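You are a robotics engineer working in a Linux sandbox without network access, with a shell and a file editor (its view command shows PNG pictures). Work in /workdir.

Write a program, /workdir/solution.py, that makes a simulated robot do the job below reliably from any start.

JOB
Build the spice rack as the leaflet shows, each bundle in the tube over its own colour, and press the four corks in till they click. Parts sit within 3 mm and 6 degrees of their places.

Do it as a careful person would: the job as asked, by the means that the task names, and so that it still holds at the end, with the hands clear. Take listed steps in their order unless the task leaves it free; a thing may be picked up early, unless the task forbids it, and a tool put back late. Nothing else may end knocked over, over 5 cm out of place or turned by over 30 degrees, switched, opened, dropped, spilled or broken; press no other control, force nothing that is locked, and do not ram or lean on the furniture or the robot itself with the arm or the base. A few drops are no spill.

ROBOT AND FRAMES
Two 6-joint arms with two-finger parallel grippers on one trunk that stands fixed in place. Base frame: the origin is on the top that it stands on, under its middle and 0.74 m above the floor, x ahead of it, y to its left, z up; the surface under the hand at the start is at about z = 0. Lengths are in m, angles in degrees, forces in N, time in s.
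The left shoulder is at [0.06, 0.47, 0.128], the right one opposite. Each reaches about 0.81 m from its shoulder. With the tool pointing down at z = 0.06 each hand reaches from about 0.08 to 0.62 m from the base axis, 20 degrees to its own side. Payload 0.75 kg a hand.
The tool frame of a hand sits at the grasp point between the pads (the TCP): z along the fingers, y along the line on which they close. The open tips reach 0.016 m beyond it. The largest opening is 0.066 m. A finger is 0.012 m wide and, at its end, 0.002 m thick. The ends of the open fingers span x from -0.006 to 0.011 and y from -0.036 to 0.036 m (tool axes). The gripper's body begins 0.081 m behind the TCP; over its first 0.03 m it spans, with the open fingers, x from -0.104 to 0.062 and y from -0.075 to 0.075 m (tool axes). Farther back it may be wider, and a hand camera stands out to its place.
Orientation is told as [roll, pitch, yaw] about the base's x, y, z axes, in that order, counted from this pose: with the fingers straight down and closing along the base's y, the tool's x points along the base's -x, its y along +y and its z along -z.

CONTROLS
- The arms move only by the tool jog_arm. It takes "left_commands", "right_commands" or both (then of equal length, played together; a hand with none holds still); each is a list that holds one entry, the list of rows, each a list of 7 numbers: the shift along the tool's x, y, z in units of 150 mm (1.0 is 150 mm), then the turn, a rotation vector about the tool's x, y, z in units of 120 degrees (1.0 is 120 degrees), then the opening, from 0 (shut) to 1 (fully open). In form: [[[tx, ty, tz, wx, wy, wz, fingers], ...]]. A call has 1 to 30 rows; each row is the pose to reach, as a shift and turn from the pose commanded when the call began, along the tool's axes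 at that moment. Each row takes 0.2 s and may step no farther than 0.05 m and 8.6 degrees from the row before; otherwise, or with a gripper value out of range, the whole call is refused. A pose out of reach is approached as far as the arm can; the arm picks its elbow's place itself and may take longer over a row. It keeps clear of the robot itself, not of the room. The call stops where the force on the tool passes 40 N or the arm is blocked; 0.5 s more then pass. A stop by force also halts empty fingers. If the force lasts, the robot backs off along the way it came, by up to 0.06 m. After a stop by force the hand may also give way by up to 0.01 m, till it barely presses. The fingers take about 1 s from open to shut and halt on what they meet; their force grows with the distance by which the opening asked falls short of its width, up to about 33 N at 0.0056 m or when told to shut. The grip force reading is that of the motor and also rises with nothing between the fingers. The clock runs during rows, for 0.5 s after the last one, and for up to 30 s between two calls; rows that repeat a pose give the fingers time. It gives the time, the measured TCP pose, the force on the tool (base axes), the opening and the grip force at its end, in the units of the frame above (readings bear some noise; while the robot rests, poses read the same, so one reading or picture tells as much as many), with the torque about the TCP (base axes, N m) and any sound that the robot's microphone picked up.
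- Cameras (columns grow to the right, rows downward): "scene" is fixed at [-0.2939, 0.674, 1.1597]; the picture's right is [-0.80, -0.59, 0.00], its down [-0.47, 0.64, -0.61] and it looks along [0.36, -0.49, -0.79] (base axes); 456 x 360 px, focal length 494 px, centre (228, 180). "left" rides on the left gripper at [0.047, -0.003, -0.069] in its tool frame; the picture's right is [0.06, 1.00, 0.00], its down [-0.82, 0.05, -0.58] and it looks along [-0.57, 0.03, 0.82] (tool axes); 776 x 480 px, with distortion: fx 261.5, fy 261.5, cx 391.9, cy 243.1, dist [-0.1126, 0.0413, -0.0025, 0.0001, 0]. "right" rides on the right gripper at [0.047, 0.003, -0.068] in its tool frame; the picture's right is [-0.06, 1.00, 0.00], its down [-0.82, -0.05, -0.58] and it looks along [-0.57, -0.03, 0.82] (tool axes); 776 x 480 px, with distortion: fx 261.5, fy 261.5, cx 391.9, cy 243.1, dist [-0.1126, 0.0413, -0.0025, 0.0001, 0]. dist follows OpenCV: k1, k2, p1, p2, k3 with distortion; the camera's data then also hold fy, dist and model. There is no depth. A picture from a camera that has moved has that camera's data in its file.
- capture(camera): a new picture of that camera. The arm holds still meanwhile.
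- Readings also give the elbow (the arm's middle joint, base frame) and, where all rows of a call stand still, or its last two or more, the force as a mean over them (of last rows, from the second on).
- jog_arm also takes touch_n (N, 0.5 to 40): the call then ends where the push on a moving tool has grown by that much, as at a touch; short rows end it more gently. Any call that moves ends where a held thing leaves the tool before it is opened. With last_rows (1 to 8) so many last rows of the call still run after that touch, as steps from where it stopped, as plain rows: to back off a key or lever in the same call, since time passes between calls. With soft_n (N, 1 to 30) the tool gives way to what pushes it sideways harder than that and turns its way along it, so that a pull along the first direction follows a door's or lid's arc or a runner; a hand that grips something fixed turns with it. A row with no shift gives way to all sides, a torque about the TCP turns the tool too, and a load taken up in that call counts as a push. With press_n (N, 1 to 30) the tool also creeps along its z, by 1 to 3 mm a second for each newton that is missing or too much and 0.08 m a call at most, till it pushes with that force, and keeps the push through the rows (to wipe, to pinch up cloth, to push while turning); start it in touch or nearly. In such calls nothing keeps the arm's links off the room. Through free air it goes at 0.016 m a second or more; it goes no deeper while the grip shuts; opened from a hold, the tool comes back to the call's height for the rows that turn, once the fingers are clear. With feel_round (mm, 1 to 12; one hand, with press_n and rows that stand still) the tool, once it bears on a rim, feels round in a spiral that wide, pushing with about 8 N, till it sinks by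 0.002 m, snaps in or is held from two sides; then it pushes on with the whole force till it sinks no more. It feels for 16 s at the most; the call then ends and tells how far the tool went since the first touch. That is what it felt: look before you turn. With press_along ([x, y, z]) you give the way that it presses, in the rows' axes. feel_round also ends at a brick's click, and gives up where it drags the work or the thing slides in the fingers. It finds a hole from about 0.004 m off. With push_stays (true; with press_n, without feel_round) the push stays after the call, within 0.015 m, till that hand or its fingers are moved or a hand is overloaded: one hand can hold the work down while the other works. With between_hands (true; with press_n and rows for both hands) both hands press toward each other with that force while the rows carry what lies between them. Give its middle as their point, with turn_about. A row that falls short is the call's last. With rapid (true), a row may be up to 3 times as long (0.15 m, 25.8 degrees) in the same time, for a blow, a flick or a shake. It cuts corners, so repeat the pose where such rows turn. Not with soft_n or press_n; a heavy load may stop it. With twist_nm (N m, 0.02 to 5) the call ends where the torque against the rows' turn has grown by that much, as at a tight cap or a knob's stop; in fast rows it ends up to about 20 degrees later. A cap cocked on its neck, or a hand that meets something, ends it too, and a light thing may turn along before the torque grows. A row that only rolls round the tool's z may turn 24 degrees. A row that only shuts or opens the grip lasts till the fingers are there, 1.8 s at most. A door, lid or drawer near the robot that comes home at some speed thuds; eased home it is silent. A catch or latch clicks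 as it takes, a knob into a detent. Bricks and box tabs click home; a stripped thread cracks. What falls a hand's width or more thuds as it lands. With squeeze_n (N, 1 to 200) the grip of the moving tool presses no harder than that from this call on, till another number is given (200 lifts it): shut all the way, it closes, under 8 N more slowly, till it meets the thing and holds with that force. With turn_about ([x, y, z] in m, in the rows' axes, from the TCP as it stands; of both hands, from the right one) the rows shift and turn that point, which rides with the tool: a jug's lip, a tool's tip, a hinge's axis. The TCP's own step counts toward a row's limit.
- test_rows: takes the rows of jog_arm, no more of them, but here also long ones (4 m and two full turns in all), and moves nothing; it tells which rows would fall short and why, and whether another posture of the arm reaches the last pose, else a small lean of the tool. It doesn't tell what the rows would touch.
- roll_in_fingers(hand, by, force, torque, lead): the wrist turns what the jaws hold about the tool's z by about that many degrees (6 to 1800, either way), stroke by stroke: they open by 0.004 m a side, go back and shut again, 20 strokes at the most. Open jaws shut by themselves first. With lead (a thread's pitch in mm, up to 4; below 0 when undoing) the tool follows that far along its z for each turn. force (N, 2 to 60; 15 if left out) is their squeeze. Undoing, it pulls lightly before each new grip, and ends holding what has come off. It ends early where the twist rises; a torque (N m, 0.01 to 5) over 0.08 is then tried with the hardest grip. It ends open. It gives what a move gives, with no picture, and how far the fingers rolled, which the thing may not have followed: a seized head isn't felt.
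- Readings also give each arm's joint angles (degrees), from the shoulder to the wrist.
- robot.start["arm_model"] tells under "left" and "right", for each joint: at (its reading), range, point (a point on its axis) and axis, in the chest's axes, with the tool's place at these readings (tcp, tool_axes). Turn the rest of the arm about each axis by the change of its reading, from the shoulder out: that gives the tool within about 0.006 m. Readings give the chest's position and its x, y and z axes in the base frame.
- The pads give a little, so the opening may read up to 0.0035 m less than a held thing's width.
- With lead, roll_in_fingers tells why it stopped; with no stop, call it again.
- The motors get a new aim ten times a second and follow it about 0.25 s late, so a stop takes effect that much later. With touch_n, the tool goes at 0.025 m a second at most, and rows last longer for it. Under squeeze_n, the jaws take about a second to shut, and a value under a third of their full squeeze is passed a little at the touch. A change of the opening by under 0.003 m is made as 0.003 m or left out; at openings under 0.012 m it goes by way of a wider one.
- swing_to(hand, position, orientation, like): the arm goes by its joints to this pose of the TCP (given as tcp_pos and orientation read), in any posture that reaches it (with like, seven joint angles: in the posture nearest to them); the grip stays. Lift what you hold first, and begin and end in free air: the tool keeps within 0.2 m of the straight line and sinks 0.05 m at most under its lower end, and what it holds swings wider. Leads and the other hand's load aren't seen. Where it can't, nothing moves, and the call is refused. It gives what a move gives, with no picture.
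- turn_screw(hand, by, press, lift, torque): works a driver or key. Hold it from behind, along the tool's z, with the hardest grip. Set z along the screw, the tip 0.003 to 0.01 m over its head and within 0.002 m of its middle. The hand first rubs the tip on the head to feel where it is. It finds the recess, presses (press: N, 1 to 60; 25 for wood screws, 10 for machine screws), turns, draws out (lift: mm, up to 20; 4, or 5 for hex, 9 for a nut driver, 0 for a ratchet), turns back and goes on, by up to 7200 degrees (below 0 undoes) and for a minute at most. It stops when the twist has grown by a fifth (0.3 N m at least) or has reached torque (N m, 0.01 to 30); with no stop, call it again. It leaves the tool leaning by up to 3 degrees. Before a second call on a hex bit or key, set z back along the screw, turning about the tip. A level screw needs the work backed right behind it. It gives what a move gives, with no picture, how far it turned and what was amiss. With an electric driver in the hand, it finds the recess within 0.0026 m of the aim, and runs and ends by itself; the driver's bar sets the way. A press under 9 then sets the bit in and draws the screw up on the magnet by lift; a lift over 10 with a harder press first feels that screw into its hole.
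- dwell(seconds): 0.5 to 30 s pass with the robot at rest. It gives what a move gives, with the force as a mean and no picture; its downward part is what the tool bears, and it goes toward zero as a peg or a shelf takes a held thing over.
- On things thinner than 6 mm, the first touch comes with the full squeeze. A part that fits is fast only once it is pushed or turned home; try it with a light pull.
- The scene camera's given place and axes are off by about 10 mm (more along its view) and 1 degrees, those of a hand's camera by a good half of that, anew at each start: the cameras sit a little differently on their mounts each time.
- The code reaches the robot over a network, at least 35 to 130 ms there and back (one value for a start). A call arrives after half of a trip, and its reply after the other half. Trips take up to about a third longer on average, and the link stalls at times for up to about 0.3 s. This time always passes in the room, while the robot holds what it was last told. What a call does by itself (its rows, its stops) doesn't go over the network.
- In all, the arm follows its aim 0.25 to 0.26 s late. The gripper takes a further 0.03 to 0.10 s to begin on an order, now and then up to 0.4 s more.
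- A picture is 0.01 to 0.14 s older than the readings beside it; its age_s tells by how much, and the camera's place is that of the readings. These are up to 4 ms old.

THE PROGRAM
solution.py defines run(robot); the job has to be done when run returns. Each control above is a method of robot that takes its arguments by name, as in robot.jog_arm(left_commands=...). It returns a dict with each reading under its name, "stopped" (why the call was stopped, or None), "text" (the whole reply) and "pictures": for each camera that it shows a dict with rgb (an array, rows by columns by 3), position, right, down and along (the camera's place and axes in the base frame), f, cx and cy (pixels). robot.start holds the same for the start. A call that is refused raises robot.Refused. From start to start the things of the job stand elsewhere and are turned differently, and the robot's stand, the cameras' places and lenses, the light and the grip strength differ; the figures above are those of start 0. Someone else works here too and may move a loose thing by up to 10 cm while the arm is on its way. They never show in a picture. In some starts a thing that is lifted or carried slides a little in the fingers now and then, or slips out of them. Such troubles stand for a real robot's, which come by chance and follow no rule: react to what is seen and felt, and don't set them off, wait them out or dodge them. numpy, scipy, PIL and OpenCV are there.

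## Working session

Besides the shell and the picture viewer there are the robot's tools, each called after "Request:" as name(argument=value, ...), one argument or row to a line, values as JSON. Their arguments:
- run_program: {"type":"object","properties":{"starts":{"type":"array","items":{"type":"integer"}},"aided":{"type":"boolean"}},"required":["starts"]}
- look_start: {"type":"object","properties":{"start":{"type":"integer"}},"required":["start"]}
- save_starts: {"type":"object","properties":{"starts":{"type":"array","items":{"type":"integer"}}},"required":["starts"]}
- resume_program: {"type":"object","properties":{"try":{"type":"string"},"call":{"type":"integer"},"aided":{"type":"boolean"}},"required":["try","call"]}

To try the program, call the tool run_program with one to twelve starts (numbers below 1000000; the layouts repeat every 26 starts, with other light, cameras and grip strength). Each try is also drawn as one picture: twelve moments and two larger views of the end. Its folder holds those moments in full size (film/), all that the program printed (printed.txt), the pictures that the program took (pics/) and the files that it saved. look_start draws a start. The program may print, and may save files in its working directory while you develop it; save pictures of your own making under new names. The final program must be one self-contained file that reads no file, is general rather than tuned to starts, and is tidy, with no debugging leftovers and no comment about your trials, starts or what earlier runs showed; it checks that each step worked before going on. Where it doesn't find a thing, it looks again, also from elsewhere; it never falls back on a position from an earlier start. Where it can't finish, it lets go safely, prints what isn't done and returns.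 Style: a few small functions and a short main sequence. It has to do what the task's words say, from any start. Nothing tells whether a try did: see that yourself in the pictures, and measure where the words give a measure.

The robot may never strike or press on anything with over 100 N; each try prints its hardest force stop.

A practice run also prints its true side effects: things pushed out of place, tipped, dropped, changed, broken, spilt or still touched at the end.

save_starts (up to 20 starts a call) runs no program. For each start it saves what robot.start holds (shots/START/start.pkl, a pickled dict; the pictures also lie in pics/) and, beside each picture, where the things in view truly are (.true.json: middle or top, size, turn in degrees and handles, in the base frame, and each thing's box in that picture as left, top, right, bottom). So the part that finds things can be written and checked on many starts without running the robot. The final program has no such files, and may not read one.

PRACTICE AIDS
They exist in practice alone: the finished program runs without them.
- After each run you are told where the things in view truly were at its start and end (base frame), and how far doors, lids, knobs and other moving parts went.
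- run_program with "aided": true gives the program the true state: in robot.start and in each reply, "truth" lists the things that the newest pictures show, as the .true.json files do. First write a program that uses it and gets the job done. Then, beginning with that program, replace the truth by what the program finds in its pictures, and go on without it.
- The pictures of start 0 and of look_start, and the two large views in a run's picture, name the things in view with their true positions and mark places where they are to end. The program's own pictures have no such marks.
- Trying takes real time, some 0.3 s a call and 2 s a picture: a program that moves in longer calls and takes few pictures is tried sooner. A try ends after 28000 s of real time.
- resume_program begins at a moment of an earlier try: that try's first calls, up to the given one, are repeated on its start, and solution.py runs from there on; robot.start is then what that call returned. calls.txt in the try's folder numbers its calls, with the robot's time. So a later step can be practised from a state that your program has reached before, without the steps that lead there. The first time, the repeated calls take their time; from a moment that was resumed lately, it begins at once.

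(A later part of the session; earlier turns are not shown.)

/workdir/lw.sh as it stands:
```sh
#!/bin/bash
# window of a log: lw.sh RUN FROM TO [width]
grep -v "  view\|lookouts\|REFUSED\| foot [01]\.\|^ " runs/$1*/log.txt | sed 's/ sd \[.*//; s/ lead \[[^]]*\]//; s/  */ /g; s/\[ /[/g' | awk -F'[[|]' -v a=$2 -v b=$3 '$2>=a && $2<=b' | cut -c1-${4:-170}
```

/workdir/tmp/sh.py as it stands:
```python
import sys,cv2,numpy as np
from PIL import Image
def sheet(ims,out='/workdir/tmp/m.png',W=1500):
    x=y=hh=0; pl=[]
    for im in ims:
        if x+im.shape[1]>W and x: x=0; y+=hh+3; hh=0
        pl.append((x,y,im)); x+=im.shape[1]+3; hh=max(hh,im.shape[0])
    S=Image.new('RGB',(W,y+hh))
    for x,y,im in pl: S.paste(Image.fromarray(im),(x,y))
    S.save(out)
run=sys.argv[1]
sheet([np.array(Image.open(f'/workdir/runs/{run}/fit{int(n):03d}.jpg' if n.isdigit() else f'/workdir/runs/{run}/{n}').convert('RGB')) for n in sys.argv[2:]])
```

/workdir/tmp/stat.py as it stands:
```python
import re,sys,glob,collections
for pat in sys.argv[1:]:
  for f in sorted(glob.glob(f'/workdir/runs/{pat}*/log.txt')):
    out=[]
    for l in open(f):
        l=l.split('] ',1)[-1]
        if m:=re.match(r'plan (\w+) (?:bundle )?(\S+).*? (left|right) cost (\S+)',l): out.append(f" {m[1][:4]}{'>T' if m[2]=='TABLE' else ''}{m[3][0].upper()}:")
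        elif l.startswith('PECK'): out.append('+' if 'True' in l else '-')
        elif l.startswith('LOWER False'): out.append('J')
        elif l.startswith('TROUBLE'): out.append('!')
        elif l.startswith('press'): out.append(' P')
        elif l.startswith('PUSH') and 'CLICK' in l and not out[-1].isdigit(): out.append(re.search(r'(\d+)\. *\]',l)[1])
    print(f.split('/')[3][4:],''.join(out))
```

```bash
cd /workdir; python tmp/stat.py 052; grep -n "TROUBLE\|\] plan \|^\[[0-9|]*\] foot\|survey" runs/052_start103/log.txt | sed 's/  */ /g' | cut -c1-200 | tail -62; cat src/f_survey.py
```

```text
start100  postL:+ postR:+ railL:+ tubeR:++ tubeR:++ tubeR:-++ tubeR:++ vaniR:+ vetiR:+ lemoR:+ cinnR:+ corkR:+ corkR:+ corkL:+ corkL:+ P10 P10 P12 P12
start101  postL:+ postR:+ railL:+ tubeR:++ tubeR:++ tubeR:++ tubeR:++ vaniR:+ vetiR:+ cinnR:+ lemoR:+ corkL:+ corkL:+ corkR:+ corkR:+ P10 P14 P10 P14
start102  postR:+ postL:+ railL:+ tubeL:++ tubeR:++ tubeR:++ tube>TR: tubeR:++ vetiR:-+ vaniR:+ lemoR:+ cinn>TR: cinnR:+ corkR:+ corkL:+ corkR:-+ corkL:-+ P14 P8 P8 P16
start103  postL:+ postR:+ rail>TL: railL:+ tubeR:-++ tube>TR: tubeL:++ tubeR:++ tube>TR: tubeR:++ vetiR:+ vaniR:--+ cinn>TR: cinnR:+ lemo>TR: lemoR:+ corkL:+ corkR:+! corkR:+ corkL:+ P8 P P P P P P P P P P P P cork>TR:! cork>TR:!
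start104  postL:+ postR:+ railL:+J-+J-+ tubeR:++ tubeR:-++ tubeR:++ tubeR:++ vaniR:+ lemoR:+ cinnR:+ veti>TR: vetiL:+ corkL:+ corkL:+ corkR:+ corkR:+ P10 P12 P12 P14
start105  postL:+ postR:+ railL:+ tubeR:++ tube>TR: tubeR:++ tube>TR: tubeL:++ tube>TR: tubeR:++ vaniR:+ vetiR:+ cinn>TR: cinnR:+ lemo>TR: lemoR:+ corkL:+ corkR:+ corkL:+ corkR:-! corkR:+ P6 P14 P8 P14
start106  postL:+ postR:+ rail>TL: railL:+J+ tubeR:++ tubeR:++ tubeR:++ tube>TL: tubeL:++ vaniR:+ lemoR:+ vetiR:+ cinnR:+ corkR:+ corkL:+ corkR:+! corkL:! corkL:+ corkR:! corkR:+ P10 P12 P14 P18
start107  postL:+ postR:+ railL:+J+ tubeR:++ tubeR:++ tube>TR: tubeL:++ tube>TR: tubeR:++ vaniR:+ vetiR:! vetiR:+ lemoR:+ cinn>TR: cinnR:+ corkR:+ corkR:+ corkL:+ corkR:+ P12 P10 P10 P8
start108  postR:+ postL:+ rail>TL: railR:-+J+ tubeR:++ tubeR:++ tubeR:++ tubeR:++ vaniR:--+ vetiR:+ lemoR:+ cinnR:+ corkR:+ corkR:+ corkR:+ corkL:++ P10 P16 P18 P10
start109  postL:+ postR:+ railL:+ tubeR:++ tubeR:++ tube>TR: tubeR:++ tube>TR: tubeR:++ vaniR:+ vetiR:+ cinn>TR: cinnR:-+ lemo>TR: lemoR:+ corkR:+ corkR:+ corkR:+ corkL:! corkL:+ P8 P6 P8 P8
start110  postR:+J-! postL:+ postR:+ railL:! rail>TL: railR:--+ tubeR:++ tubeR:++ tube>TR: tubeR:++ tube>TR: tubeR:++ vaniR:+ vetiR:+ cinnR:+ lemoR:+ corkR:+ corkR:+ corkL:+ corkL:+ P10 P8 P10 P10
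start111  postL:+ postR:+ railL:-+J+ tubeR:! tubeR:++ tubeR:++ tubeR:++ tubeR:++ vaniR:-+ lemoR:+ vetiR:+ cinnR:+ corkR:+ corkL:+ corkL:+ corkR:-+ P14 P12 P8 P14
3:[100|273] survey
4:[130|351] foot345,43 leaf640,27 rail190,396 post254,-351 post397,254 cork284,324/1.0 cork355,-403/1.0 cork577,-309/1.0 cork471,91/1.0 vani238,-298 cinn434,-127 lemo435,-171 veti446,-305 tube271,-236
7:[130|353] plan post -110 left cost 1.5 open 37 from [396.8 253.8 10.1] above [-39. 22. 89. 10. 80. 37.] toolz [ 7.3 -6.3 -2.6] toolx [-2. 1.7 -9.7] grip [-8. -0. 64.1]
49:[168|507] plan post 110 right cost 2.1 open 37 from [ 254. -351.5 10.1] above [ 20. -6. 129. 10. 70. 34.] toolz [-7.3 6.3 -2.6] toolx [ 2. -1.7 -9.7] grip [-8. -0. 71.2]
89:[209|617] plan rail TABLE [380. 440.] left cost 4.0 open 62 from [189.8 395.7 7. ] above [ -61. -7. 135. 15. 80. -156.] toolz [-3.5 3.6 -8.7] toolx [ 6. -6.2 -5. ] grip [-52.5 -0. 18.8]
99:[226|661] plan rail 0 left cost 1.0 open 62 from [380. 440. 7.] above [ -5. 0. 120. 0. 60. -139.] toolz [ -0. -0. -10.] toolx [-1.9 -9.8 0. ] grip [ 0. -0. 18.]
141:[273|789] plan tube -69 right cost 5.0 open 36 from [ 271.4 -236.1 12.9] above [ 36. 15. 100. 9. 77. -149.] toolz [ 8. 5.4 -2.6] toolx [2.1 1.5 9.7] grip [ -7.7 -0. 148.1]
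197:[325|923] plan tube TABLE [197. 80.] right cost 7.8 open 42 from [ 473.2 -228.1 12.9] above [ 38. 14. 103. -17. 49. 50.] toolz [ 0.1 3.4 -9.4] toolx [-0.3 -9.4 -3.4] grip [-7.5 -0. 48.5]
207:[344|952] plan tube -23 left cost 4.8 open 42 from [200. 160. 12.9] above [-57. -10. 132. -12. 46. 43.] toolz [ 9.5 -1.8 -2.6] toolx [ 2.5 -0.5 9.7] grip [ -7.7 -0. 120.1]
249:[386|1057] plan tube 23 right cost 8.4 open 32 from [ 267.3 -188.4 13. ] above [ 41. 20. 94. 10. 79. -143.] toolz [-5.4 8. -2.6] toolx [-1.5 2.1 9.7] grip [ -7.7 -0. 148.1]
289:[427|1146] plan tube TABLE [ 120. -202.] right cost 5.8 open 42 from [ 267.1 -150.1 13. ] above [ 67. 6. 115. -23. 53. -102.] toolz [ 3.4 0.1 -9.4] toolx [9.4 0.2 3.4] grip [-7.5 0. 77.3]
299:[446|1171] plan tube 69 right cost 2.8 open 42 from [ 200. -200. 13.] above [ 44. 15. 106. 20. 83. -144.] toolz [-6.5 5.7 -5. ] toolx [-3.8 3.3 8.7] grip [ -6.9 0. 122. ]
342:[488|1296] plan vetiver bundle 69 right cost 3.4 open 32 from [ 445.8 -305.3 7.6] above [22. 38. 62. 1. 94. 3.] toolz [-5.4 8. -2.6] toolx [ 1.5 -2.1 -9.7] grip [-10.5 -0. 124.8]
383:[529|1377] plan vanilla bundle -69 right cost 3.6 open 32 from [ 237.7 -298.3 7.8] above [ 27. 13. 109. 13. 86. -158.] toolz [ 7.2 4.9 -5. ] toolx [4.1 2.8 8.7] grip [-10.1 0. 127.9]
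453:[591|1503] plan cinnamon bundle TABLE [ 328. -285.] right cost 6.1 open 32 from [ 433.6 -126.5 7.6] above [43. 34. 69. 0. 77. 47.] toolz [ 0. 0. -10.] toolx [-10. 0.7 -0. ] grip [-9.5 0. 68. ]
463:[609|1530] plan cinnamon bundle -23 right cost 3.1 open 32 from [ 260. -280. 7.6] above [ 26. 16. 104. 15. 87. -154.] toolz [ 7.2 4.9 -5. ] toolx [4.1 2.8 8.7] grip [-10.4 0. 128. ]
504:[648|1633] plan lemongrass bundle TABLE [ 252. -199.] right cost 6.0 open 32 from [ 434.6 -171. 7.5] above [ 39. 28. 79. 0. 73. -140.] toolz [ -0. -0. -10.] toolx [10. -0.2 0. ] grip [-9.6 0. 68. 
514:[665|1657] plan lemongrass bundle 23 right cost 3.0 open 32 from [ 320. -200. 7.5] above [ 32. 33. 76. 16. 97. -148.] toolz [-2.8 8.2 -5. ] toolx [-1.6 4.7 8.7] grip [-10.5 0. 128. ]
557:[707|1803] plan cork -69 left cost 2.3 open 45 from [284.1 323.6 14. ] above [-33. -10. 129. 0. 61. 8.] toolz [ 0. 0. -10.] toolx [ 9.8 -1.9 0. ] grip [ 0. 0. 29.]
596:[753|1961] plan cork 23 right cost 2.6 open 45 from [ 355.2 -402.6 14. ] above [ 14. 16. 101. -2. 92. -4.] toolz [ 0.9 4.9 -8.7] toolx [1.6 8.5 5. ] grip [-4. 0. 27.9]
637:[796|2063] TROUBLE the cork may have missed its seat
640:[801|2069] survey
642:[866|2148] plan cork 69 right cost 2.8 open 45 from [ 577.2 -309. 14. ] above [ 12. 43. 53. 15. 87. -98.] toolz [ 2.1 1.5 -9.7] toolx [-8. -5.4 -2.6] grip [-2.1 0. 28.7]
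680:[901|2226] plan cork -23 left cost 5.3 open 45 from [470.7 92.1 14. ] above [-43. 46. 44. 0. 89. 59.] toolz [ -0. -0. -10.] toolx [-4.4 -9. 0. ] grip [-0. -0. 29.]
772:[1007|2551] press TROUBLE a cork does not click
775:[1012|2556] survey
820:[1120|2770] press TROUBLE a cork does not click
823:[1125|2776] survey
867:[1234|2997] press TROUBLE a cork does not click
870:[1239|3002] survey
913:[1349|3245] press TROUBLE a cork does not click
916:[1354|3251] survey
960:[1464|3488] press TROUBLE a cork does not click
963:[1469|3494] survey
1007:[1577|3725] press TROUBLE a cork does not click
1010:[1582|3730] survey
1012:[1612|3760] plan cork TABLE [ 320. -200.] right cost 20.2 open 45 from [506.9 23.9 14. ] above [ 53. 54. 35. -18. 66. 38.] toolz [-3.7 3.3 -8.7] toolx [ 6.5 -5.7 -5. ] grip [-4. 0. 27.9]
1015:[1615|3767] TROUBLE the cork is no longer where it lay
1018:[1619|3772] survey
1022:[1652|3808] survey
1026:[1721|3891] survey
1028:[1751|3921] plan cork TABLE [ 320. -200.] right cost 23.3 open 45 from [506.9 24. 14. ] above [ 53. 54. 35. -18. 67. 38.] toolz [-3.7 3.3 -8.7] toolx [ 6.5 -5.8 -5. ] grip [-4. 0. 27.9]
1031:[1754|3927] TROUBLE the cork is no longer where it lay
1034:[1758|3932] survey
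1038:[1827|4007] survey


# ---------------------------------------------------------------- calibrating and finding

Sighting = namedtuple("Sighting", "view part found")
ERROR_SPREAD = np.repeat([0.02, 0.06, 0.006, 0.01], 3)
TABLE_CORNERS = (0.03, -0.62), (0.7, 0.62)
LOOSELY, ON_TABLE = (20, 20, 20, 4, 4, 4), (6, 6, 0.3, 0.1, 0.1, 4)
WIDE_SPANS = (12, 8, 6, 4, 3, 2, 2)
SURVEY = [(0.2, 0.12), (0.37, 0.12), (0.48, 0.32), (0.34, 0.35), (0.2, 0.38)]
SURVEY_MORE = [(0.14, 0.22), (0.28, 0.0), (0.42, 0.02), (0.42, 0.22), (0.5, 0.45), (0.33, 0.52)]


def adjust(world):
    """Fits both arms' errors and the sighted parts' places to all sightings. Gives the misfits."""
    parts = list(dict.fromkeys(sighting.part for sighting in world.sightings))
    floor = np.diag([2e-4] * 3 + [1e-3] * 3) ** 2
    weights = [inv(np.linalg.cholesky(4 * sighting.found.cover + floor)) for sighting in world.sightings]

    def unpack(values):
        places = [shift(part.pose[:3, 3]) @ flat(*step) @ pose(part.pose[:3, :3])
                  for part, step in zip(parts, values[24:].reshape(-1, 3))]
        return dict(zip(world.arms, values[:24].reshape(2, 12))), dict(zip(parts, places))

    def misfits(values):
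        errors, places = unpack(values)
        rows = [values[:24] / np.tile(ERROR_SPREAD, 2), values[24:]]
        for (view, part, found), weight in zip(world.sightings, weights):
            expected = view.camera @ inv(view.arm.camera(view.read, errors[view.arm])) @ places[part]
            rows.append(weight @ np.r_[(expected - found.pose)[:3, 3], rotvec(expected @ inv(found.pose))])
        return np.concatenate(rows)

    start = np.r_[world.arms[0].errors, world.arms[1].errors, np.zeros(3 * len(parts))]
    best = least_squares(misfits, start, x_scale=1e-3, loss="soft_l1", f_scale=2, ftol=1e-3, max_nfev=15)
    errors, places = unpack(best.x)
    for arm in world.arms:
        arm.errors = errors[arm]
    for part in parts:
        part.pose = places[part]
    return abs(best.fun[len(start):]).reshape(-1, 6).max(1)


def sight(view, part):
    """Fits the part in this one picture, beginning where the present calibration expects it."""
    guess = view.camera @ inv(view.arm.camera(view.read)) @ part.pose
    return Sighting(view, part, fit([view], part.kind.look, guess, LOOSELY, spans=(3, 2, 2)))


def spot_foot(view, guess=None):
    """The foot, if this picture shows it. Its holes repeat, so a fit near the guess goes first."""
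    def merit(found):
        return found.score - (0 if guess is None else 5 * norm((found.pose - guess)[:3, 3]))

    fits = [fit([view], FOOT.look, guess, LOOSELY, spans=spans)
            for spans in (WIDE_SPANS, WIDE_SPANS[3:]) if guess is not None]
    if all(found.score < 0.8 for found in fits):
        corners = TABLE_CORNERS if guess is None else (guess[:3, 3] - 0.22, guess[:3, 3] + 0.22)
        fits += [fit([view], FOOT.look, where, LOOSELY, spans=WIDE_SPANS)
                 for _, where in Map([view], 0.033, *corners).candidates(FOOT, 2)]
    return max((found for found in fits if found.score > FOOT.sure.afar), key=merit, default=None)


def tour(world, spots):
    """Pictures from each hand over these spots of its side of the table."""
    for arm in world.arms:
        world.park(arm.partner)
        arm.open_to(WIDE_OPEN)
        for x, y in spots:
            tools = [pose(DOWN, (x, y * np.sign(arm.shoulder[1]), z)) for z in (0.22, 0.27, 0.31)]
            if world.reach(arm, world.postures(arm, tools)):
                yield world.view(arm)


def find_foot(world, guess=None):
    for view in tour(world, [(0.26, 0.02), *SURVEY]):
        if found := spot_foot(view.behind([part.body for part in world.built.values()]), guess):
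            return flat(*found.pose[:2, 3], bearing(found.pose[:, 0]))
    raise Trouble("the foot is nowhere to be seen")


def follow_foot(world):
    """Looks whether the foot was moved; what stands on it has then gone with it."""
    change, skin = find_foot(world, world.foot.pose) @ inv(world.foot.pose), skin_of([world.foot.body])
    if norm(move(change, skin) - skin, axis=1).max() > 0.004:
        for part in (world.foot, *world.built.values()):
            part.pose = change @ part.pose


def orbit(world, arm, count):
    """Sights the foot from postures as unlike as can be, refining the calibration with each."""
    def apart(q, others):
        return min(norm((q - other) * (1, 2, 1, 0.5, 1, 0.3)) for other in others)

    world.park(arm.partner)
    top, used = move(world.foot.pose, Z * 0.033), []
    left = list(world.postures(arm, [
        looking(arm, top, azimuth * DEG, slant * DEG, distance, roll) for azimuth in range(0, 360, 30)
        for slant, distance in ((15, 0.22), (35, 0.2), (45, 0.26), (55, 0.2)) for roll in (0, np.pi)]))
    for _ in range(min(len(left), count + 5)):
        left.sort(key=lambda q: (apart(q, used) if used else -apart(q, [arm.q])) * CHANCE.uniform(0.9, 1.1))
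        if len(used) < count and world.reach(arm, [left.pop()]):
            view = world.view(arm)
            if found := spot_foot(view, world.foot.pose):
                world.sightings.append(Sighting(view, world.foot, found))
                used.append(arm.q)
                if (misfits := adjust(world)).max() > 6 and len(misfits) > 1:
                    del world.sightings[misfits.argmax()]
                    adjust(world)


def calibrate(world):
    """Calibrates both arms on the foot; all over again if the sightings disagree."""
    for _ in range(4):
        world.sightings = []
        for arm in world.arms:
            arm.errors = np.zeros(12)
        world.foot = Part(FOOT, find_foot(world), True)
        for arm, count in zip(world.arms * 2, (9, 9, 1)):
            orbit(world, arm, count)
        world.sightings = [sight(view, part) for view, part, _ in world.sightings]
        scores = [[found.score for view, _, found in world.sightings if view.arm is arm]
                  for arm in world.arms]
        if all(len(some) >= 6 and min(some) > 0.55 for some in scores) and np.median(adjust(world)) < 4:
            world.parts = [world.foot]
            return
    raise Trouble("the arms could not be calibrated")


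def nearest_views(views, part, count):
    skin = skin_of([part.body])
    worth = {view: view.sees(skin).mean() / norm(view.eye - part.middle) ** 2 for view in views}
    return [view for view in sorted(views, key=worth.get, reverse=True)[:count] if worth[view] > 2]


def find(chart, views, kind, count, known, strictness):
    """Up to count parts of this kind, the clearest first, that keep clear of the known ones.

    Where the colours match poorly, as under a sheen, the outline has to fit well."""
    likely, found = [], []
    for match, guess in chart.candidates(kind, (2 * count + 3) * len(kind.rests), strictness):
        part = Part(kind, guess)
        if near := nearest_views(views, part, 2):
            part.pose, score, _ = fit(near, kind.look, guess, ON_TABLE, shift(part.middle))
            merit = score + (0.2 * (guess[2, 2] > 0.9) if len(kind.rests) > 1 else 2 * match)
            if score > (kind.sure.afar if match > kind.sure.match else max(kind.sure.afar, 0.42)):
                likely.append((merit, part))
    for _, part in sorted(likely, key=lambda item: -item[0]):
        if len(found) < count and all(part.clear_of(other) for other in known + found):
            found.append(part)
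            chart.erase(part.body)
    return found


def find_leaflet(chart, views):
    fits = [fit(views, LEAFLET.look, guess, (15, 15, 1, 0.1, 2, 3), spans=WIDE_SPANS)
            for _, guess in chart.candidates(LEAFLET_EDGE, 6) if guess[0, 0] > 0.7]
    best = max(fits, key=lambda found: found.score, default=None)
    return [Part(LEAFLET, best.pose, True)] if best and best.score > LEAFLET.sure.afar else []


def take_stock(world, views):
    """Notes where these views show the loose parts. Gives the kinds of which one is missing."""
    fixed = [part for part in world.parts if part.home]
    views = [view.behind([part.body for part in fixed if part.kind is not LEAFLET]) for view in views]
    chart = Map(views, 0.012, *TABLE_CORNERS)
    for body in world.fixed:
        chart.erase(body)
    world.parts = fixed if any(part.kind is LEAFLET for part in fixed) else fixed + find_leaflet(chart, views)

    def lacking(kind, count):
        return count - sum(part.kind is kind and not part.doubted for part in world.parts)

    for strictness, (kind, count) in itertools.product((1, 0.4), KIT):
        if lacking(kind, count):
            world.parts += find(chart, views, kind, lacking(kind, count), world.parts, strictness)
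    return [kind for kind, count in [*KIT, (LEAFLET, 1)] if lacking(kind, count)]


def survey(world):
    """Looks the table over, from more spots if a part is missing.

    A built-in part that is in doubt counts as lost from its seat if it turns up on the table."""
    views, world.close_ups = world.close_ups, []
    for spots in (SURVEY, SURVEY_MORE):
        views += tour(world, spots)
        if not (missing := take_stock(world, views)):
            break
    for seat, part in list(world.built.items()):
        if part.doubted and part.kind not in missing:
            world.parts.remove(world.built.pop(seat))
        elif part.doubted:
            print(f"The {part.kind.name} is not on the table, so it is taken to be in its seat.")
        part.doubted = False
    if any(part.kind is LEAFLET for part in world.parts):
        world.unseen = []
    if world.strip is None:
        across = skin_of([part.body for part in world.parts])[:, 1]
        world.strip = across.min() - 0.04, across.max() + 0.04
    for arm in world.arms:
        if colours := [view.table_colour for view in views if view.arm is arm]:
            arm.table_colour = np.median(colours, 0)
```

View /workdir/runs/052_start103/film.png

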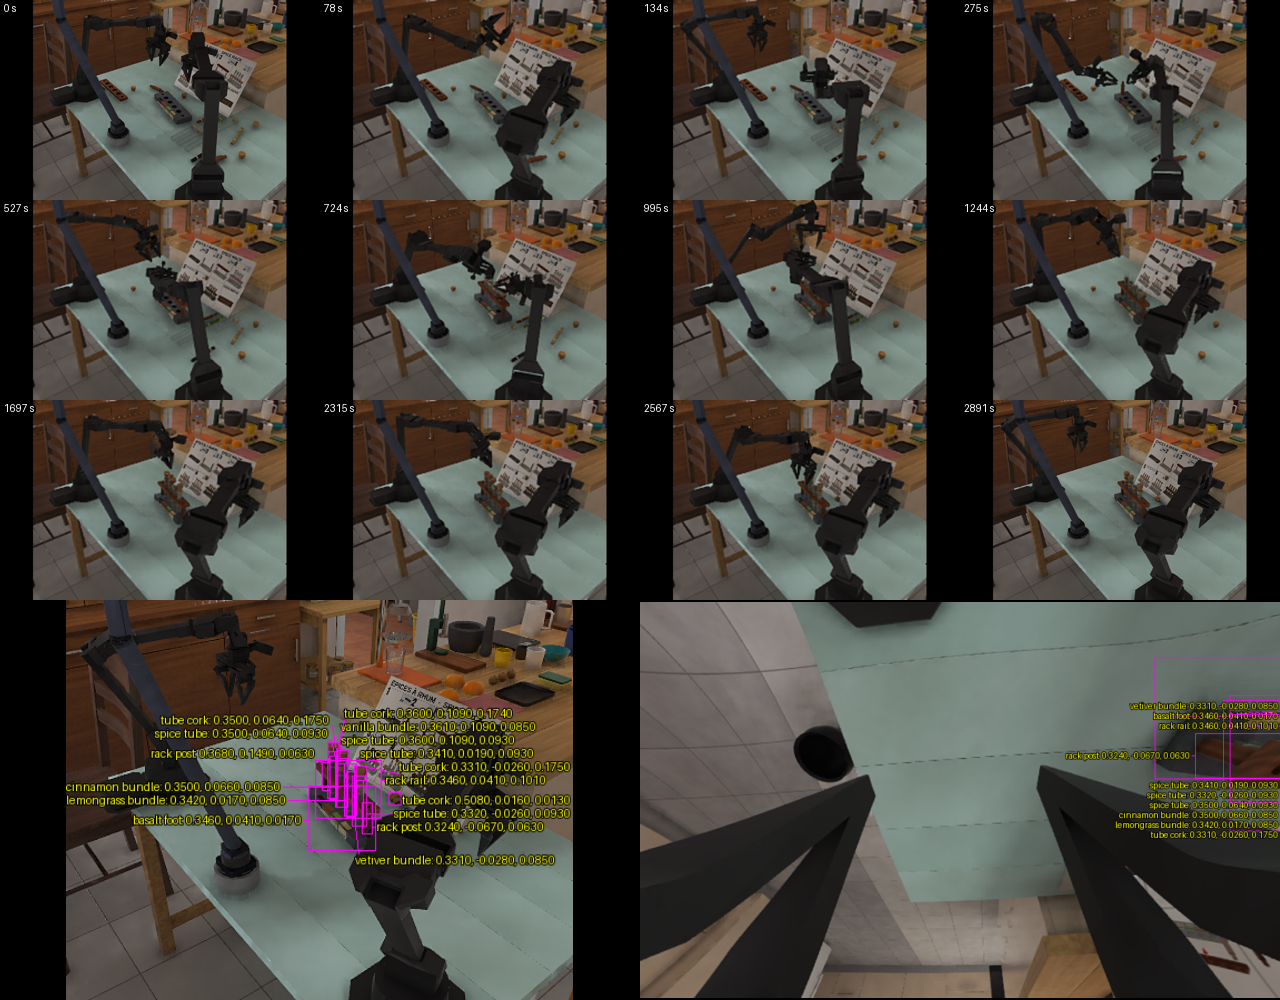

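```bash
cd /workdir && ./lw.sh 052_start103 753 866 190 | cut -c1-260; ./lw.sh 052_start103 938 1125 150 | cut -c1-150 | head -75;  grep -h "^\[1612\|^\[1615\|^\[1652\|^\[1721" runs/052_start103/log.txt | cut -c1-200
```

```text
[753|1942] fit#184 cork 0.68 d [0.8 -0.6 1.3] [-0.1 1.3 0. ] 
[753|1961] plan cork 23 right cost 2.6 open 45 from [355.2 -402.6 14. ] above [14. 16. 101. -2. 92. -4.] toolz [0.9 4.9 -8.7] toolx [1.6 8.5 5. ] grip [-4. 0. 27.9]
[761|1979] fit#185 cork 1.00 d [0.2 -0. -0. ] [0. 0. 0.] 
[763|1981] glide r z57.8 err [0.7 -0.6 1.1] [-0.2 0.2 0. ] w45.0 
[764|1983] glide r z27.8 err [-1.8 0.1 -1.3] [0. 0.1 -0. ] w45.0 
[765|1984] glide r z27.8 err [-2. -1. -1.3] [-0.1 0.2 0. ] w45.0 
[767|1987] glide r z87.8 err [0.3 1.2 0.2] [-0.1 -0. 0.2] tip [0.4 1.1 0.2] z 61.0 w27.2 
[771|1995] glide r z214.0 err [-0.3 -0.3 1.5] [0.2 -0. 0.2] tip [-0.3 -0.2 1.5] z 188.5 w27.2 
[773|2002] eyes [array([76.2, 124.8, 152.3]), array([-26.9, 139.3, 147.1])]
[778|2009] fit#190 cork 0.83 d [-1.7 -1. -0.6] [1.8 -0. 0.1] 83
[778|2009] fit#191 tube 0.28 d [-0.7 -0.7 0.9] [-0. 0. 0.] 
[779|2011] glide r z206.6 err [1.2 -1.5 -1.1] [0. 0. 0.] tip [1.2 -1.5 -1.1] z 178.0 w27.2 
[780|2012] glide r z206.6 err [0.6 -0.4 -1.3] [-0.3 0.1 -0.1] tip [0.5 -0.5 -1.3] z 177.8 w27.2 
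[781|2027] stir [1.4 1.9 -2.7] z 163.4
[782|2036] glide r z193.8 err [-0.6 0.9 1. ] [-0.1 -0.1 -0.1] tip [-0.6 0.9 1. ] z 167.1 w27.3 
[782|2036] PECK dip 10 True [-0.6 0.9 -6. ]
[783|2038] glide r z188.8 err [-0.6 0.5 3.8] [0.1 0. -0.1] tip [-0.6 0.5 3.8] z 164.9 w27.3 
[783|2038] LOWER True [-0.6 0.5 1.8]
[788|2051] fit#196 cork 0.97 d [0.2 0.6 -1.4] [3.6 -0.3 -0. ] 97
[790|2057] glide r z222.8 err [0.9 -0.2 2. ] [0.1 0.1 0.1] w37.3 
[791|2058] glide r z254.9 err [0.8 0.4 -0.7] [-0. -0.1 -0.1] w37.3 
[796|2063] fit#201 cork 0.03 d [0.3 2.4 -0.4] [-0.1 0.1 0. ] 
[796|2063] TROUBLE the cork may have missed its seat
[796|2063] free_hands
[798|2066] follow_foot
[801|2069] survey
[866|2146] cork577,-309/1.0 cork471,92/1.0
[866|2148] plan cork 69 right cost 2.8 open 45 from [577.2 -309. 14. ] above [12. 43. 53. 15. 87. -98.] toolz [2.1 1.5 -9.7] toolx [-8. -5.4 -2.6] grip [-2.1 0. 28.7]
[943|2348] fit#230 cork 0.29 d [0.5 3.6 -0.5] [4.4 -1.9 0.1] 27 20 27 22 29 23 25 26 19 13 8
[945|2353] glide l z220.1 err [-0.3 -0.3 -0.4] [-0.1 0. -0.1] w37.4 
[946|2354] glide l z249.7 err [0.1 -0.1 -1.2] [0. -0. -0.1] w37.4 
[952|2363] fit#235 cork 0.37 d [0.3 4.3 0.8] [-0.6 0.3 -0. ] 
[952|2363] press
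[958|2371] glide l z208.5 err [-0.1 -0.5 -0.1] [0.1 0.3 0. ] w0.0 
[959|2373] glide l z201.5 err [0.4 -0.6 3.1] [-0.5 -0.3 0. ] w0.0 
[960|2378] PUSH l [0. -0. -4.] [4.55, -5.37, 14.55] tip [-0.3 0.6 -0.5] 
[961|2383] PUSH l [0. -0. -6.] [2.97, -3.61, 15.91] tip [-0.1 0.5 -0.1] 
[962|2387] jog_arm {} ['heard: snap']
[962|2387] PUSH l [0. -0. -8.] [4.43, -5.05, 19.21] tip [-0.1 0. -1.3] CLICK
[963|2392] PUSH l [0. 0. 0.] [7.02, -9.2, 5.67] tip [-0.9 0.5 0.7] CLICK
[964|2396] glide l z243.5 err [-0.5 0.5 -0.5] [-0.2 -0. -0.1] w0.0 
[964|2396] press
[966|2399] glide l z208.7 err [-0.2 -0.8 0.3] [-0.1 -0. -0.2] w0.0 
[967|2403] glide l z201.7 err [-0.1 0.9 6.7] [-0.8 -0.8 0.3] w0.0 
[968|2408] PUSH l [0. -0. -4.] [0.54, 0.67, 10.41] tip [-0.5 0.1 -0.6] 
[969|2413] PUSH l [0. -0. -6.] [3.05, -4.36, 17.56] tip [0.1 0.1 -0.2] 
[970|2419] PUSH l [0. -0. -8.] [2.49, -4.8, 20.15] tip [-0.1 0.4 0.1] 
[971|2425] PUSH l [0. -0. -10.] [6.61, -7.77, 24.84] tip [-0.3 0.6 -0.1] 
[972|2430] PUSH l [0. -0. -12.] [2.46, -2.57, 23.16] tip [-0.1 0.3 -0.2] 
[973|2436] PUSH l [0. -0. -14.] [4.55, -6.33, 28.47] tip [-0.7 0.9 0.3] 
[974|2441] PUSH l [0. -0. -16.] [-2.37, 4.44, 23.62] tip [-1.2 1.3 -0.3] 
[975|2446] PUSH l [0. -0. -18.] [0.76, -1.71, 29.72] tip [-0.9 0.6 -0.1] 
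[976|2449] jog_arm {} (left hand): the force on the tool passed its limit at 40 N (the readings []
[976|2449] PUSH l [0. -0. -20.] None tip [0.7 0.3 0.9] 
[977|2453] PUSH l [0. 0. 0.] [0.44, -1.53, -5.25] tip [-1.2 -0.1 0.9] 
[978|2455] glide l z243.7 err [-2.4 -0.2 9.6] [-0.9 -0.6 0. ] w0.0 
[980|2458] glide l z208.0 err [0.4 -0.2 1.4] [-0.2 -0.2 0.2] w0.0 
[981|2461] glide l z201.0 err [1.9 -1.6 8.2] [-1.1 -0.9 -0.1] w0.0 
[982|2466] PUSH l [0.6 -0.8 -4. ] [2.77, -4.8, 15.85] tip [0.1 -0.1 -0. ] 
[983|2470] PUSH l [0.9 -1.2 -6. ] [1.93, -1.59, 15.72] tip [-0.1 -0.1 -0.1] 
[984|2474] PUSH l [1.2 -1.6 -8. ] [2.36, -3.14, 19.06] tip [0.3 -0.3 -0. ] 
[985|2478] PUSH l [1.5 -2. -10. ] [-1.65, 3.21, 16.71] tip [0.6 -0.2 -0. ] 
[986|2482] PUSH l [1.8 -2.4 -12. ] [-3.69, 3.97, 19.03] tip [0.2 0. -0.1] 
[987|2486] PUSH l [2. -2.8 -14. ] [-4.67, 6.34, 20.37] tip [0.1 0. 0. ] 
[988|2490] PUSH l [2.3 -3.2 -16. ] [3.02, -4.52, 31.94] tip [0.1 -0.4 -0.1] 
[989|2494] PUSH l [2.6 -3.7 -18. ] [0.3, 0.64, 31.36] tip [0.1 -0.1 -0.1] 
[990|2498] PUSH l [2.9 -4.1 -20. ] [-2.65, 3.94, 31.08] tip [-0.1 0. -0.1] 
[991|2502] PUSH l [0. 0. 0.] [-3.49, 5.09, -2.87] tip [-0. 0.1 1. ] 
[992|2505] glide l z243.0 err [-0.8 -1.3 -0.2] [0.2 0.2 -0.3] w0.0 
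[994|2508] glide l z206.8 err [1.6 -1.2 2.6] [-0.5 -0.4 -0.1] w0.0 
[995|2510] glide l z206.8 err [0.8 -1.2 2.5] [-0.4 -0.2 -0.1] w0.0 
[996|2512] glide l z206.8 err [0. 0.1 2.3] [-0.4 -0.2 -0.2] w0.0 
[997|2515] glide l z199.8 err [1.3 -1.7 9.3] [-1.3 -0.9 -0.1] w0.0 
[998|2519] PUSH l [-0.6 0.8 -4. ] [0.1, -1.76, 12.72] tip [-1.4 0.9 -0.1] 
[999|2522] PUSH l [-0.9 1.2 -6. ] [5.03, -7.2, 19.79] tip [-1.5 1.3 -0.5] 
[1000|2526] PUSH l [-1.2 1.6 -8. ] [1.98, -1.35, 18.81] tip [-1.7 1.1 -0.2] 
[1001|2530] PUSH l [-1.5 2. -10. ] [2.74, -3.55, 22.65] tip [-2.7 1.8 -0.3] 
[1002|2533] PUSH l [-1.8 2.4 -12. ] [6.44, -10.06, 29.72] tip [-2.5 1.6 -0.4] 
[1003|2537] PUSH l [-2. 2.8 -14. ] [5.76, -10.07, 31.58] tip [-3.2 1.6 -0.3] 
[1004|2542] PUSH l [-2.3 3.2 -16. ] [6.15, -10.47, 34.17] tip [-3.7 1.3 -0.6] 
[1005|2547] jog_arm {} (left hand): the force on the tool passed its limit at 42 N (the readings []
[1005|2547] PUSH l [-2.6 3.7 -18. ] [10.3, -15.8, 36.31] tip [-2.5 1.1 -0.4] 
[1006|2550] PUSH l [0. 0. 0.] [4.51, -6.13, -0.08] tip [0.5 -1. 0.8] 
[1007|2551] glide l z241.8 err [-0.2 -0.2 7.1] [-0.8 -0.4 -0.2] w0.0 
[1007|2551] press TROUBLE a cork does not click
[1007|2551] free_hands
[1008|2552] follow_foot
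[1012|2556] survey
[1076|2624] 
[1076|2624] press
[1080|2631] glide l z208.0 err [1.3 0.9 2.3] [-0.2 -0.3 0.4] w0.0 
[1081|2633] glide l z208.0 err [-1.3 -0.2 1.1] [-0. -0.1 -0. ] w0.0 
[1082|2635] glide l z208.0 err [-0.6 -0.6 1.1] [-0.3 0.1 -0. ] w0.0 
[1083|2638] glide l z201.0 err [1.9 -2.2 8.1] [-1.1 -0.7 -0. ] w0.0 
[1084|2642] PUSH l [0. -0. -4.] [4.65, -5.05, 18.26] tip [0.5 -0.1 -0. ] 
[1085|2646] PUSH l [0. -0. -6.] [-2.89, 3.23, 12.59] tip [-0.4 0.4 -0.1] 
[1086|2650] PUSH l [0. -0. -8.] [0.53, -0.39, 18.81] tip [-0.3 0.4 -0.2] 
[1087|2653] PUSH l [0. -0. -10.] [2.8, -4.15, 23.22] tip [-0.7 0.7 0.1] 
[1088|2657] PUSH l [0. -0. -12.] [-2.28, 1.98, 21.69] tip [-2.1 1.4 -0.5] 
[1089|2661] PUSH l [0. -0. -14.] [2.63, -3.84, 28.78] tip [-1.7 1. -0.3] 
[1090|2666] PUSH l [0. -0. -16.] [3.01, -2.71, 30.37] tip [-0.6 1.7 -0.4] 
[1091|2671] jog_arm {} (left hand): the force on the tool passed its limit at 40 N (the readings []
[1091|2671] PUSH l [0. -0. -18.] [5.75, -8.56, 36.8] tip [-0.1 0.9 0.7] 
[1612|3759] cork507,24/1.0
[1612|3760] plan cork TABLE [ 320. -200.] right cost 20.2 open 45 from [506.9  23.9  14. ] above [ 53.  54.  35. -18.  66.  38.] toolz [-3.7  3.3 -8.7] toolx [ 6.5 -5.7 -5. ] grip [-4.   0.  27.9]
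[1615|3767]   view 1615_right
[1615|3767]   fit#236 cork 0.19 d [1.3 1.  0. ] [0.  0.  0.1]  sd [0.3 0.5 0.3 0.1 0.1 2. ]
[1615|3767] TROUBLE the cork is no longer where it lay
[1615|3767] free_hands
[1652|3808] survey
[1721|3891] survey
```

```bash
cd /workdir && ./lw.sh 052_start103 901 952 190; grep " foot " runs/052_start103/log.txt | awk -F'[[|]' '$2>=778 && $2<=952' | cut -c1-120; grep -n "heard" runs/052_start103/log.txt | cut -c1-100; python tmp/sh.py 052_start103 190 196 201 $(grep "fit#" runs/052_start103/log.txt | awk -F'[[|]' '$2>=901 && $2<=952' | grep -v " foot " | sed 's/.*fit#\([0-9]*\).*/\1/') 236
```

```text
[901|2226] fit#218 cork 0.80 d [-1.1 -0.3 -0.4] [0.1 0.2 -0. ] 
[901|2226] plan cork -23 left cost 5.3 open 45 from [470.7 92.1 14. ] above [-43. 46. 44. 0. 89. 59.] toolz [-0. -0. -10.] toolx [-4.4 -9. 0. ] grip [-0. -0. 29.]
[908|2234] fit#219 cork 0.91 d [-0. 0.1 -0.1] [-0. -0. -0.1] 
[910|2236] glide l z58.9 err [-0.3 0.9 0. ] [0.2 0.1 0.2] w45.0 
[911|2237] glide l z28.9 err [-0. 0.5 -0.2] [0.2 0.1 0. ] w45.0 
[913|2240] glide l z88.9 err [1.8 0.3 -0.1] [-0. -0.4 0.1] tip [2. 0.2 -0.1] z 65.1 w27.4 
[918|2248] glide l z210.6 err [-0.3 -0.5 -1. ] [-0. 0. 0.] tip [-0.3 -0.5 -1. ] z 186.0 w27.4 
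[922|2256] eyes [array([-147.3, -75.9, 94.6]), array([49.3, -193.1, 113.3])]
[930|2269] fit#224 cork 0.73 d [1.7 0.6 -0.9] [1.8 -0.7 0.1] 72 73 73 72 73 56 69 55 66 60 72
[930|2269] fit#225 tube 0.26 d [0.3 -0.8 0.6] [0.4 0.2 0. ] 
[931|2272] glide l z203.1 err [0.1 0.1 0.8] [0.2 -0.1 0. ] tip [0.1 0.2 0.8] z 179.8 w27.4 
[932|2290] stir [-0.1 -0.4 1.3] z 167.3
[933|2296] glide l z190.5 err [0.8 0.5 2.4] [-0.2 -0.1 -0.1] tip [0.8 0.4 2.4] z 168.4 w27.4 
[933|2296] PECK dip 10 True [0.8 0.4 -4.6]
[934|2299] glide l z185.5 err [0.7 0.5 6.8] [-0.7 -0.7 -0.1] tip [1. 0.2 6.9] z 167.8 w27.4 
[935|2315] stir [-0.3 1.2 2.4] z 163.3
[935|2315] LOWER True [-0.3 1.2 0.4]
[943|2348] fit#230 cork 0.29 d [0.5 3.6 -0.5] [4.4 -1.9 0.1] 27 20 27 22 29 23 25 26 19 13 8
[945|2353] glide l z220.1 err [-0.3 -0.3 -0.4] [-0.1 0. -0.1] w37.4 
[946|2354] glide l z249.7 err [0.1 -0.1 -1.2] [0. -0. -0.1] w37.4 
[952|2363] fit#235 cork 0.37 d [0.3 4.3 0.8] [-0.6 0.3 -0. ] 
[952|2363] press
[778|2009]   fit#186 foot 0.94 d [ 0.2 -0.1 -0.2] [ 0.  -0.1 -0. ]  sd [1.2 1.1 0.9 0.2 0.2 0.1]
[778|2009]   fit#187 foot 0.94 d [ 0.2 -0.1 -0.2] [ 0.  -0.1 -0. ]  sd [1.2 1.1 0.9 0.2 0.2 0.1]
[778|2009]   fit#188 foot 0.98 d [-0.2  0.1 -0.2] [ 0.1 -0.1  0.1]  sd [1.1 0.9 0.7 0.2 0.2 0.1]
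[778|2009]   fit#189 foot 0.98 d [-0.2  0.1 -0.2] [ 0.1 -0.1  0.1]  sd [1.1 0.9 0.7 0.2 0.2 0.1]
[788|2051]   fit#192 foot 0.94 d [-0.2  0.  -0.4] [ 0.1 -0.1  0.1]  sd [1.1 1.  0.7 0.2 0.2 0.1]
[788|2051]   fit#193 foot 0.95 d [-0.2  0.  -0.4] [ 0.1 -0.1  0.1]  sd [1.1 1.  0.7 0.2 0.2 0.1]
[788|2051]   fit#194 foot 0.95 d [ 0.3  0.  -0.2] [ 0.  -0.1 -0. ]  sd [1.2 1.1 0.9 0.2 0.2 0.1]
[788|2051]   fit#195 foot 0.95 d [ 0.3  0.  -0.2] [ 0.  -0.1 -0. ]  sd [1.2 1.1 0.9 0.2 0.2 0.1]
[796|2063]   fit#197 foot 0.94 d [0.3 0.  0. ] [ 0.  -0.1 -0.1]  sd [1.2 1.1 0.9 0.2 0.2 0.1]
[796|2063]   fit#198 foot 0.94 d [0.3 0.1 0. ] [ 0.  -0.1 -0.1]  sd [1.2 1.1 0.9 0.2 0.2 0.1]
[796|2063]   fit#199 foot 0.99 d [-0.2  0.1 -0.1] [ 0.2 -0.1  0.1]  sd [1.1 0.9 0.7 0.2 0.2 0.1]
[796|2063]   fit#200 foot 0.98 d [-0.2  0.1 -0.1] [ 0.2 -0.1  0.1]  sd [1.1 0.9 0.7 0.2 0.2 0.1]
[884|2177]   fit#203 foot 1.00 d [-0.1  0.   0.6] [ 0.  -0.1  0.1]  sd [1.2 1.  0.8 0.2 0.2 0.1]
[884|2177]   fit#204 foot 0.99 d [-0.1  0.   0.6] [ 0.  -0.1  0.1]  sd [1.2 1.  0.8 0.2 0.2 0.1]
[884|2177]   fit#205 foot 0.77 d [ 0.4 -0.   0.6] [-0.1 -0.1  0. ]  sd [1.2 1.2 0.6 0.2 0.2 0.1]
[884|2177]   fit#206 foot 0.77 d [ 0.4 -0.   0.6] [-0.1 -0.1  0. ]  sd [1.2 1.2 0.6 0.2 0.2 0.1]
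[893|2214]   fit#209 foot 0.79 d [ 0.3 -0.3  0.6] [-0.2 -0.1  0.1]  sd [1.2 1.2 0.6 0.2 0.2 0.1]
[893|2214]   fit#210 foot 0.79 d [ 0.3 -0.3  0.6] [-0.2 -0.1  0.1]  sd [1.2 1.2 0.6 0.2 0.2 0.1]
[893|2215]   fit#211 foot 0.99 d [-0.2 -0.1  0.2] [ 0.1 -0.1  0. ]  sd [1.2 1.1 0.8 0.2 0.2 0.1]
[893|2215]   fit#212 foot 0.99 d [-0.2 -0.2  0.2] [ 0.1 -0.1  0. ]  sd [1.2 1.1 0.8 0.2 0.2 0.1]
[901|2225]   fit#214 foot 0.98 d [-0.3 -0.1  0.4] [ 0.1 -0.1 -0. ]  sd [1.2 1.1 0.8 0.2 0.2 0.1]
[901|2226]   fit#215 foot 0.98 d [-0.3 -0.1  0.4] [ 0.1 -0.1 -0. ]  sd [1.2 1.  0.8 0.2 0.2 0.1]
[901|2226]   fit#216 foot 0.78 d [ 0.3 -0.2  0.5] [-0.1 -0.1  0.1]  sd [1.2 1.2 0.6 0.2 0.2 0.1]
[901|2226]   fit#217 foot 0.78 d [ 0.3 -0.2  0.5] [-0.1 -0.1  0.1]  sd [1.2 1.2 0.6 0.2 0.2 0.1]
[930|2268]   fit#220 foot 0.87 d [-0.4  0.4  0.4] [-0.1 -0.1 -0.1]  sd [0.9 0.9 0.8 0.2 0.2 0.1]
[930|2268]   fit#221 foot 0.87 d [-0.4  0.4  0.4] [-0.1 -0.1 -0.1]  sd [0.9 0.9 0.8 0.2 0.2 0.1]
[930|2268]   fit#222 foot 0.84 d [-0.1 -0.  -0.3] [-0.  0. -0.]  sd [1.2 0.9 0.9 0.2 0.2 0.1]
[930|2268]   fit#223 foot 0.84 d [-0.1 -0.  -0.3] [-0.  0. -0.]  sd [1.2 0.9 0.9 0.2 0.2 0.1]
[943|2347]   fit#226 foot 0.76 d [ 0.  -0.  -0.2] [-0.  -0.  -0.1]  sd [1.2 0.9 0.9 0.2 0.2 0.1]
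[943|2347]   fit#227 foot 0.76 d [ 0.  -0.  -0.2] [-0.  -0.  -0.1]  sd [1.2 0.9 0.9 0.2 0.2 0.1]
[943|2347]   fit#228 foot 0.87 d [-0.5  0.3  0.5] [-0.1 -0.1 -0.1]  sd [0.9 0.8 0.8 0.2 0.2 0.1]
[943|2347]   fit#229 foot 0.87 d [-0.5  0.3  0.5] [-0.1 -0.1 -0.1]  sd [0.9 0.8 0.8 0.2 0.2 0.1]
[952|2363]   fit#231 foot 0.86 d [-0.4  0.4  0.3] [-0.1 -0.1 -0.1]  sd [0.9 0.8 0.8 0.2 0.2 0.1]
[952|2363]   fit#232 foot 0.86 d [-0.4  0.4  0.3] [-0.1 -0.1 -0.1]  sd [0.9 0.8 0.8 0.2 0.2 0.1]
[952|2363]   fit#233 foot 0.80 d [-0.1 -0.1 -0.3] [ 0.  0. -0.]  sd [1.2 0.9 0.9 0.2 0.2 0.1]
[952|2363]   fit#234 foot 0.80 d [-0.1 -0.1 -0.3] [ 0.  0. -0.]  sd [1.2 0.9 0.9 0.2 0.2 0.1]
725:[962|2387]    jog_arm {}  ['heard: snap']
990:[1562|3675]    jog_arm {}  ['heard: thud']
```

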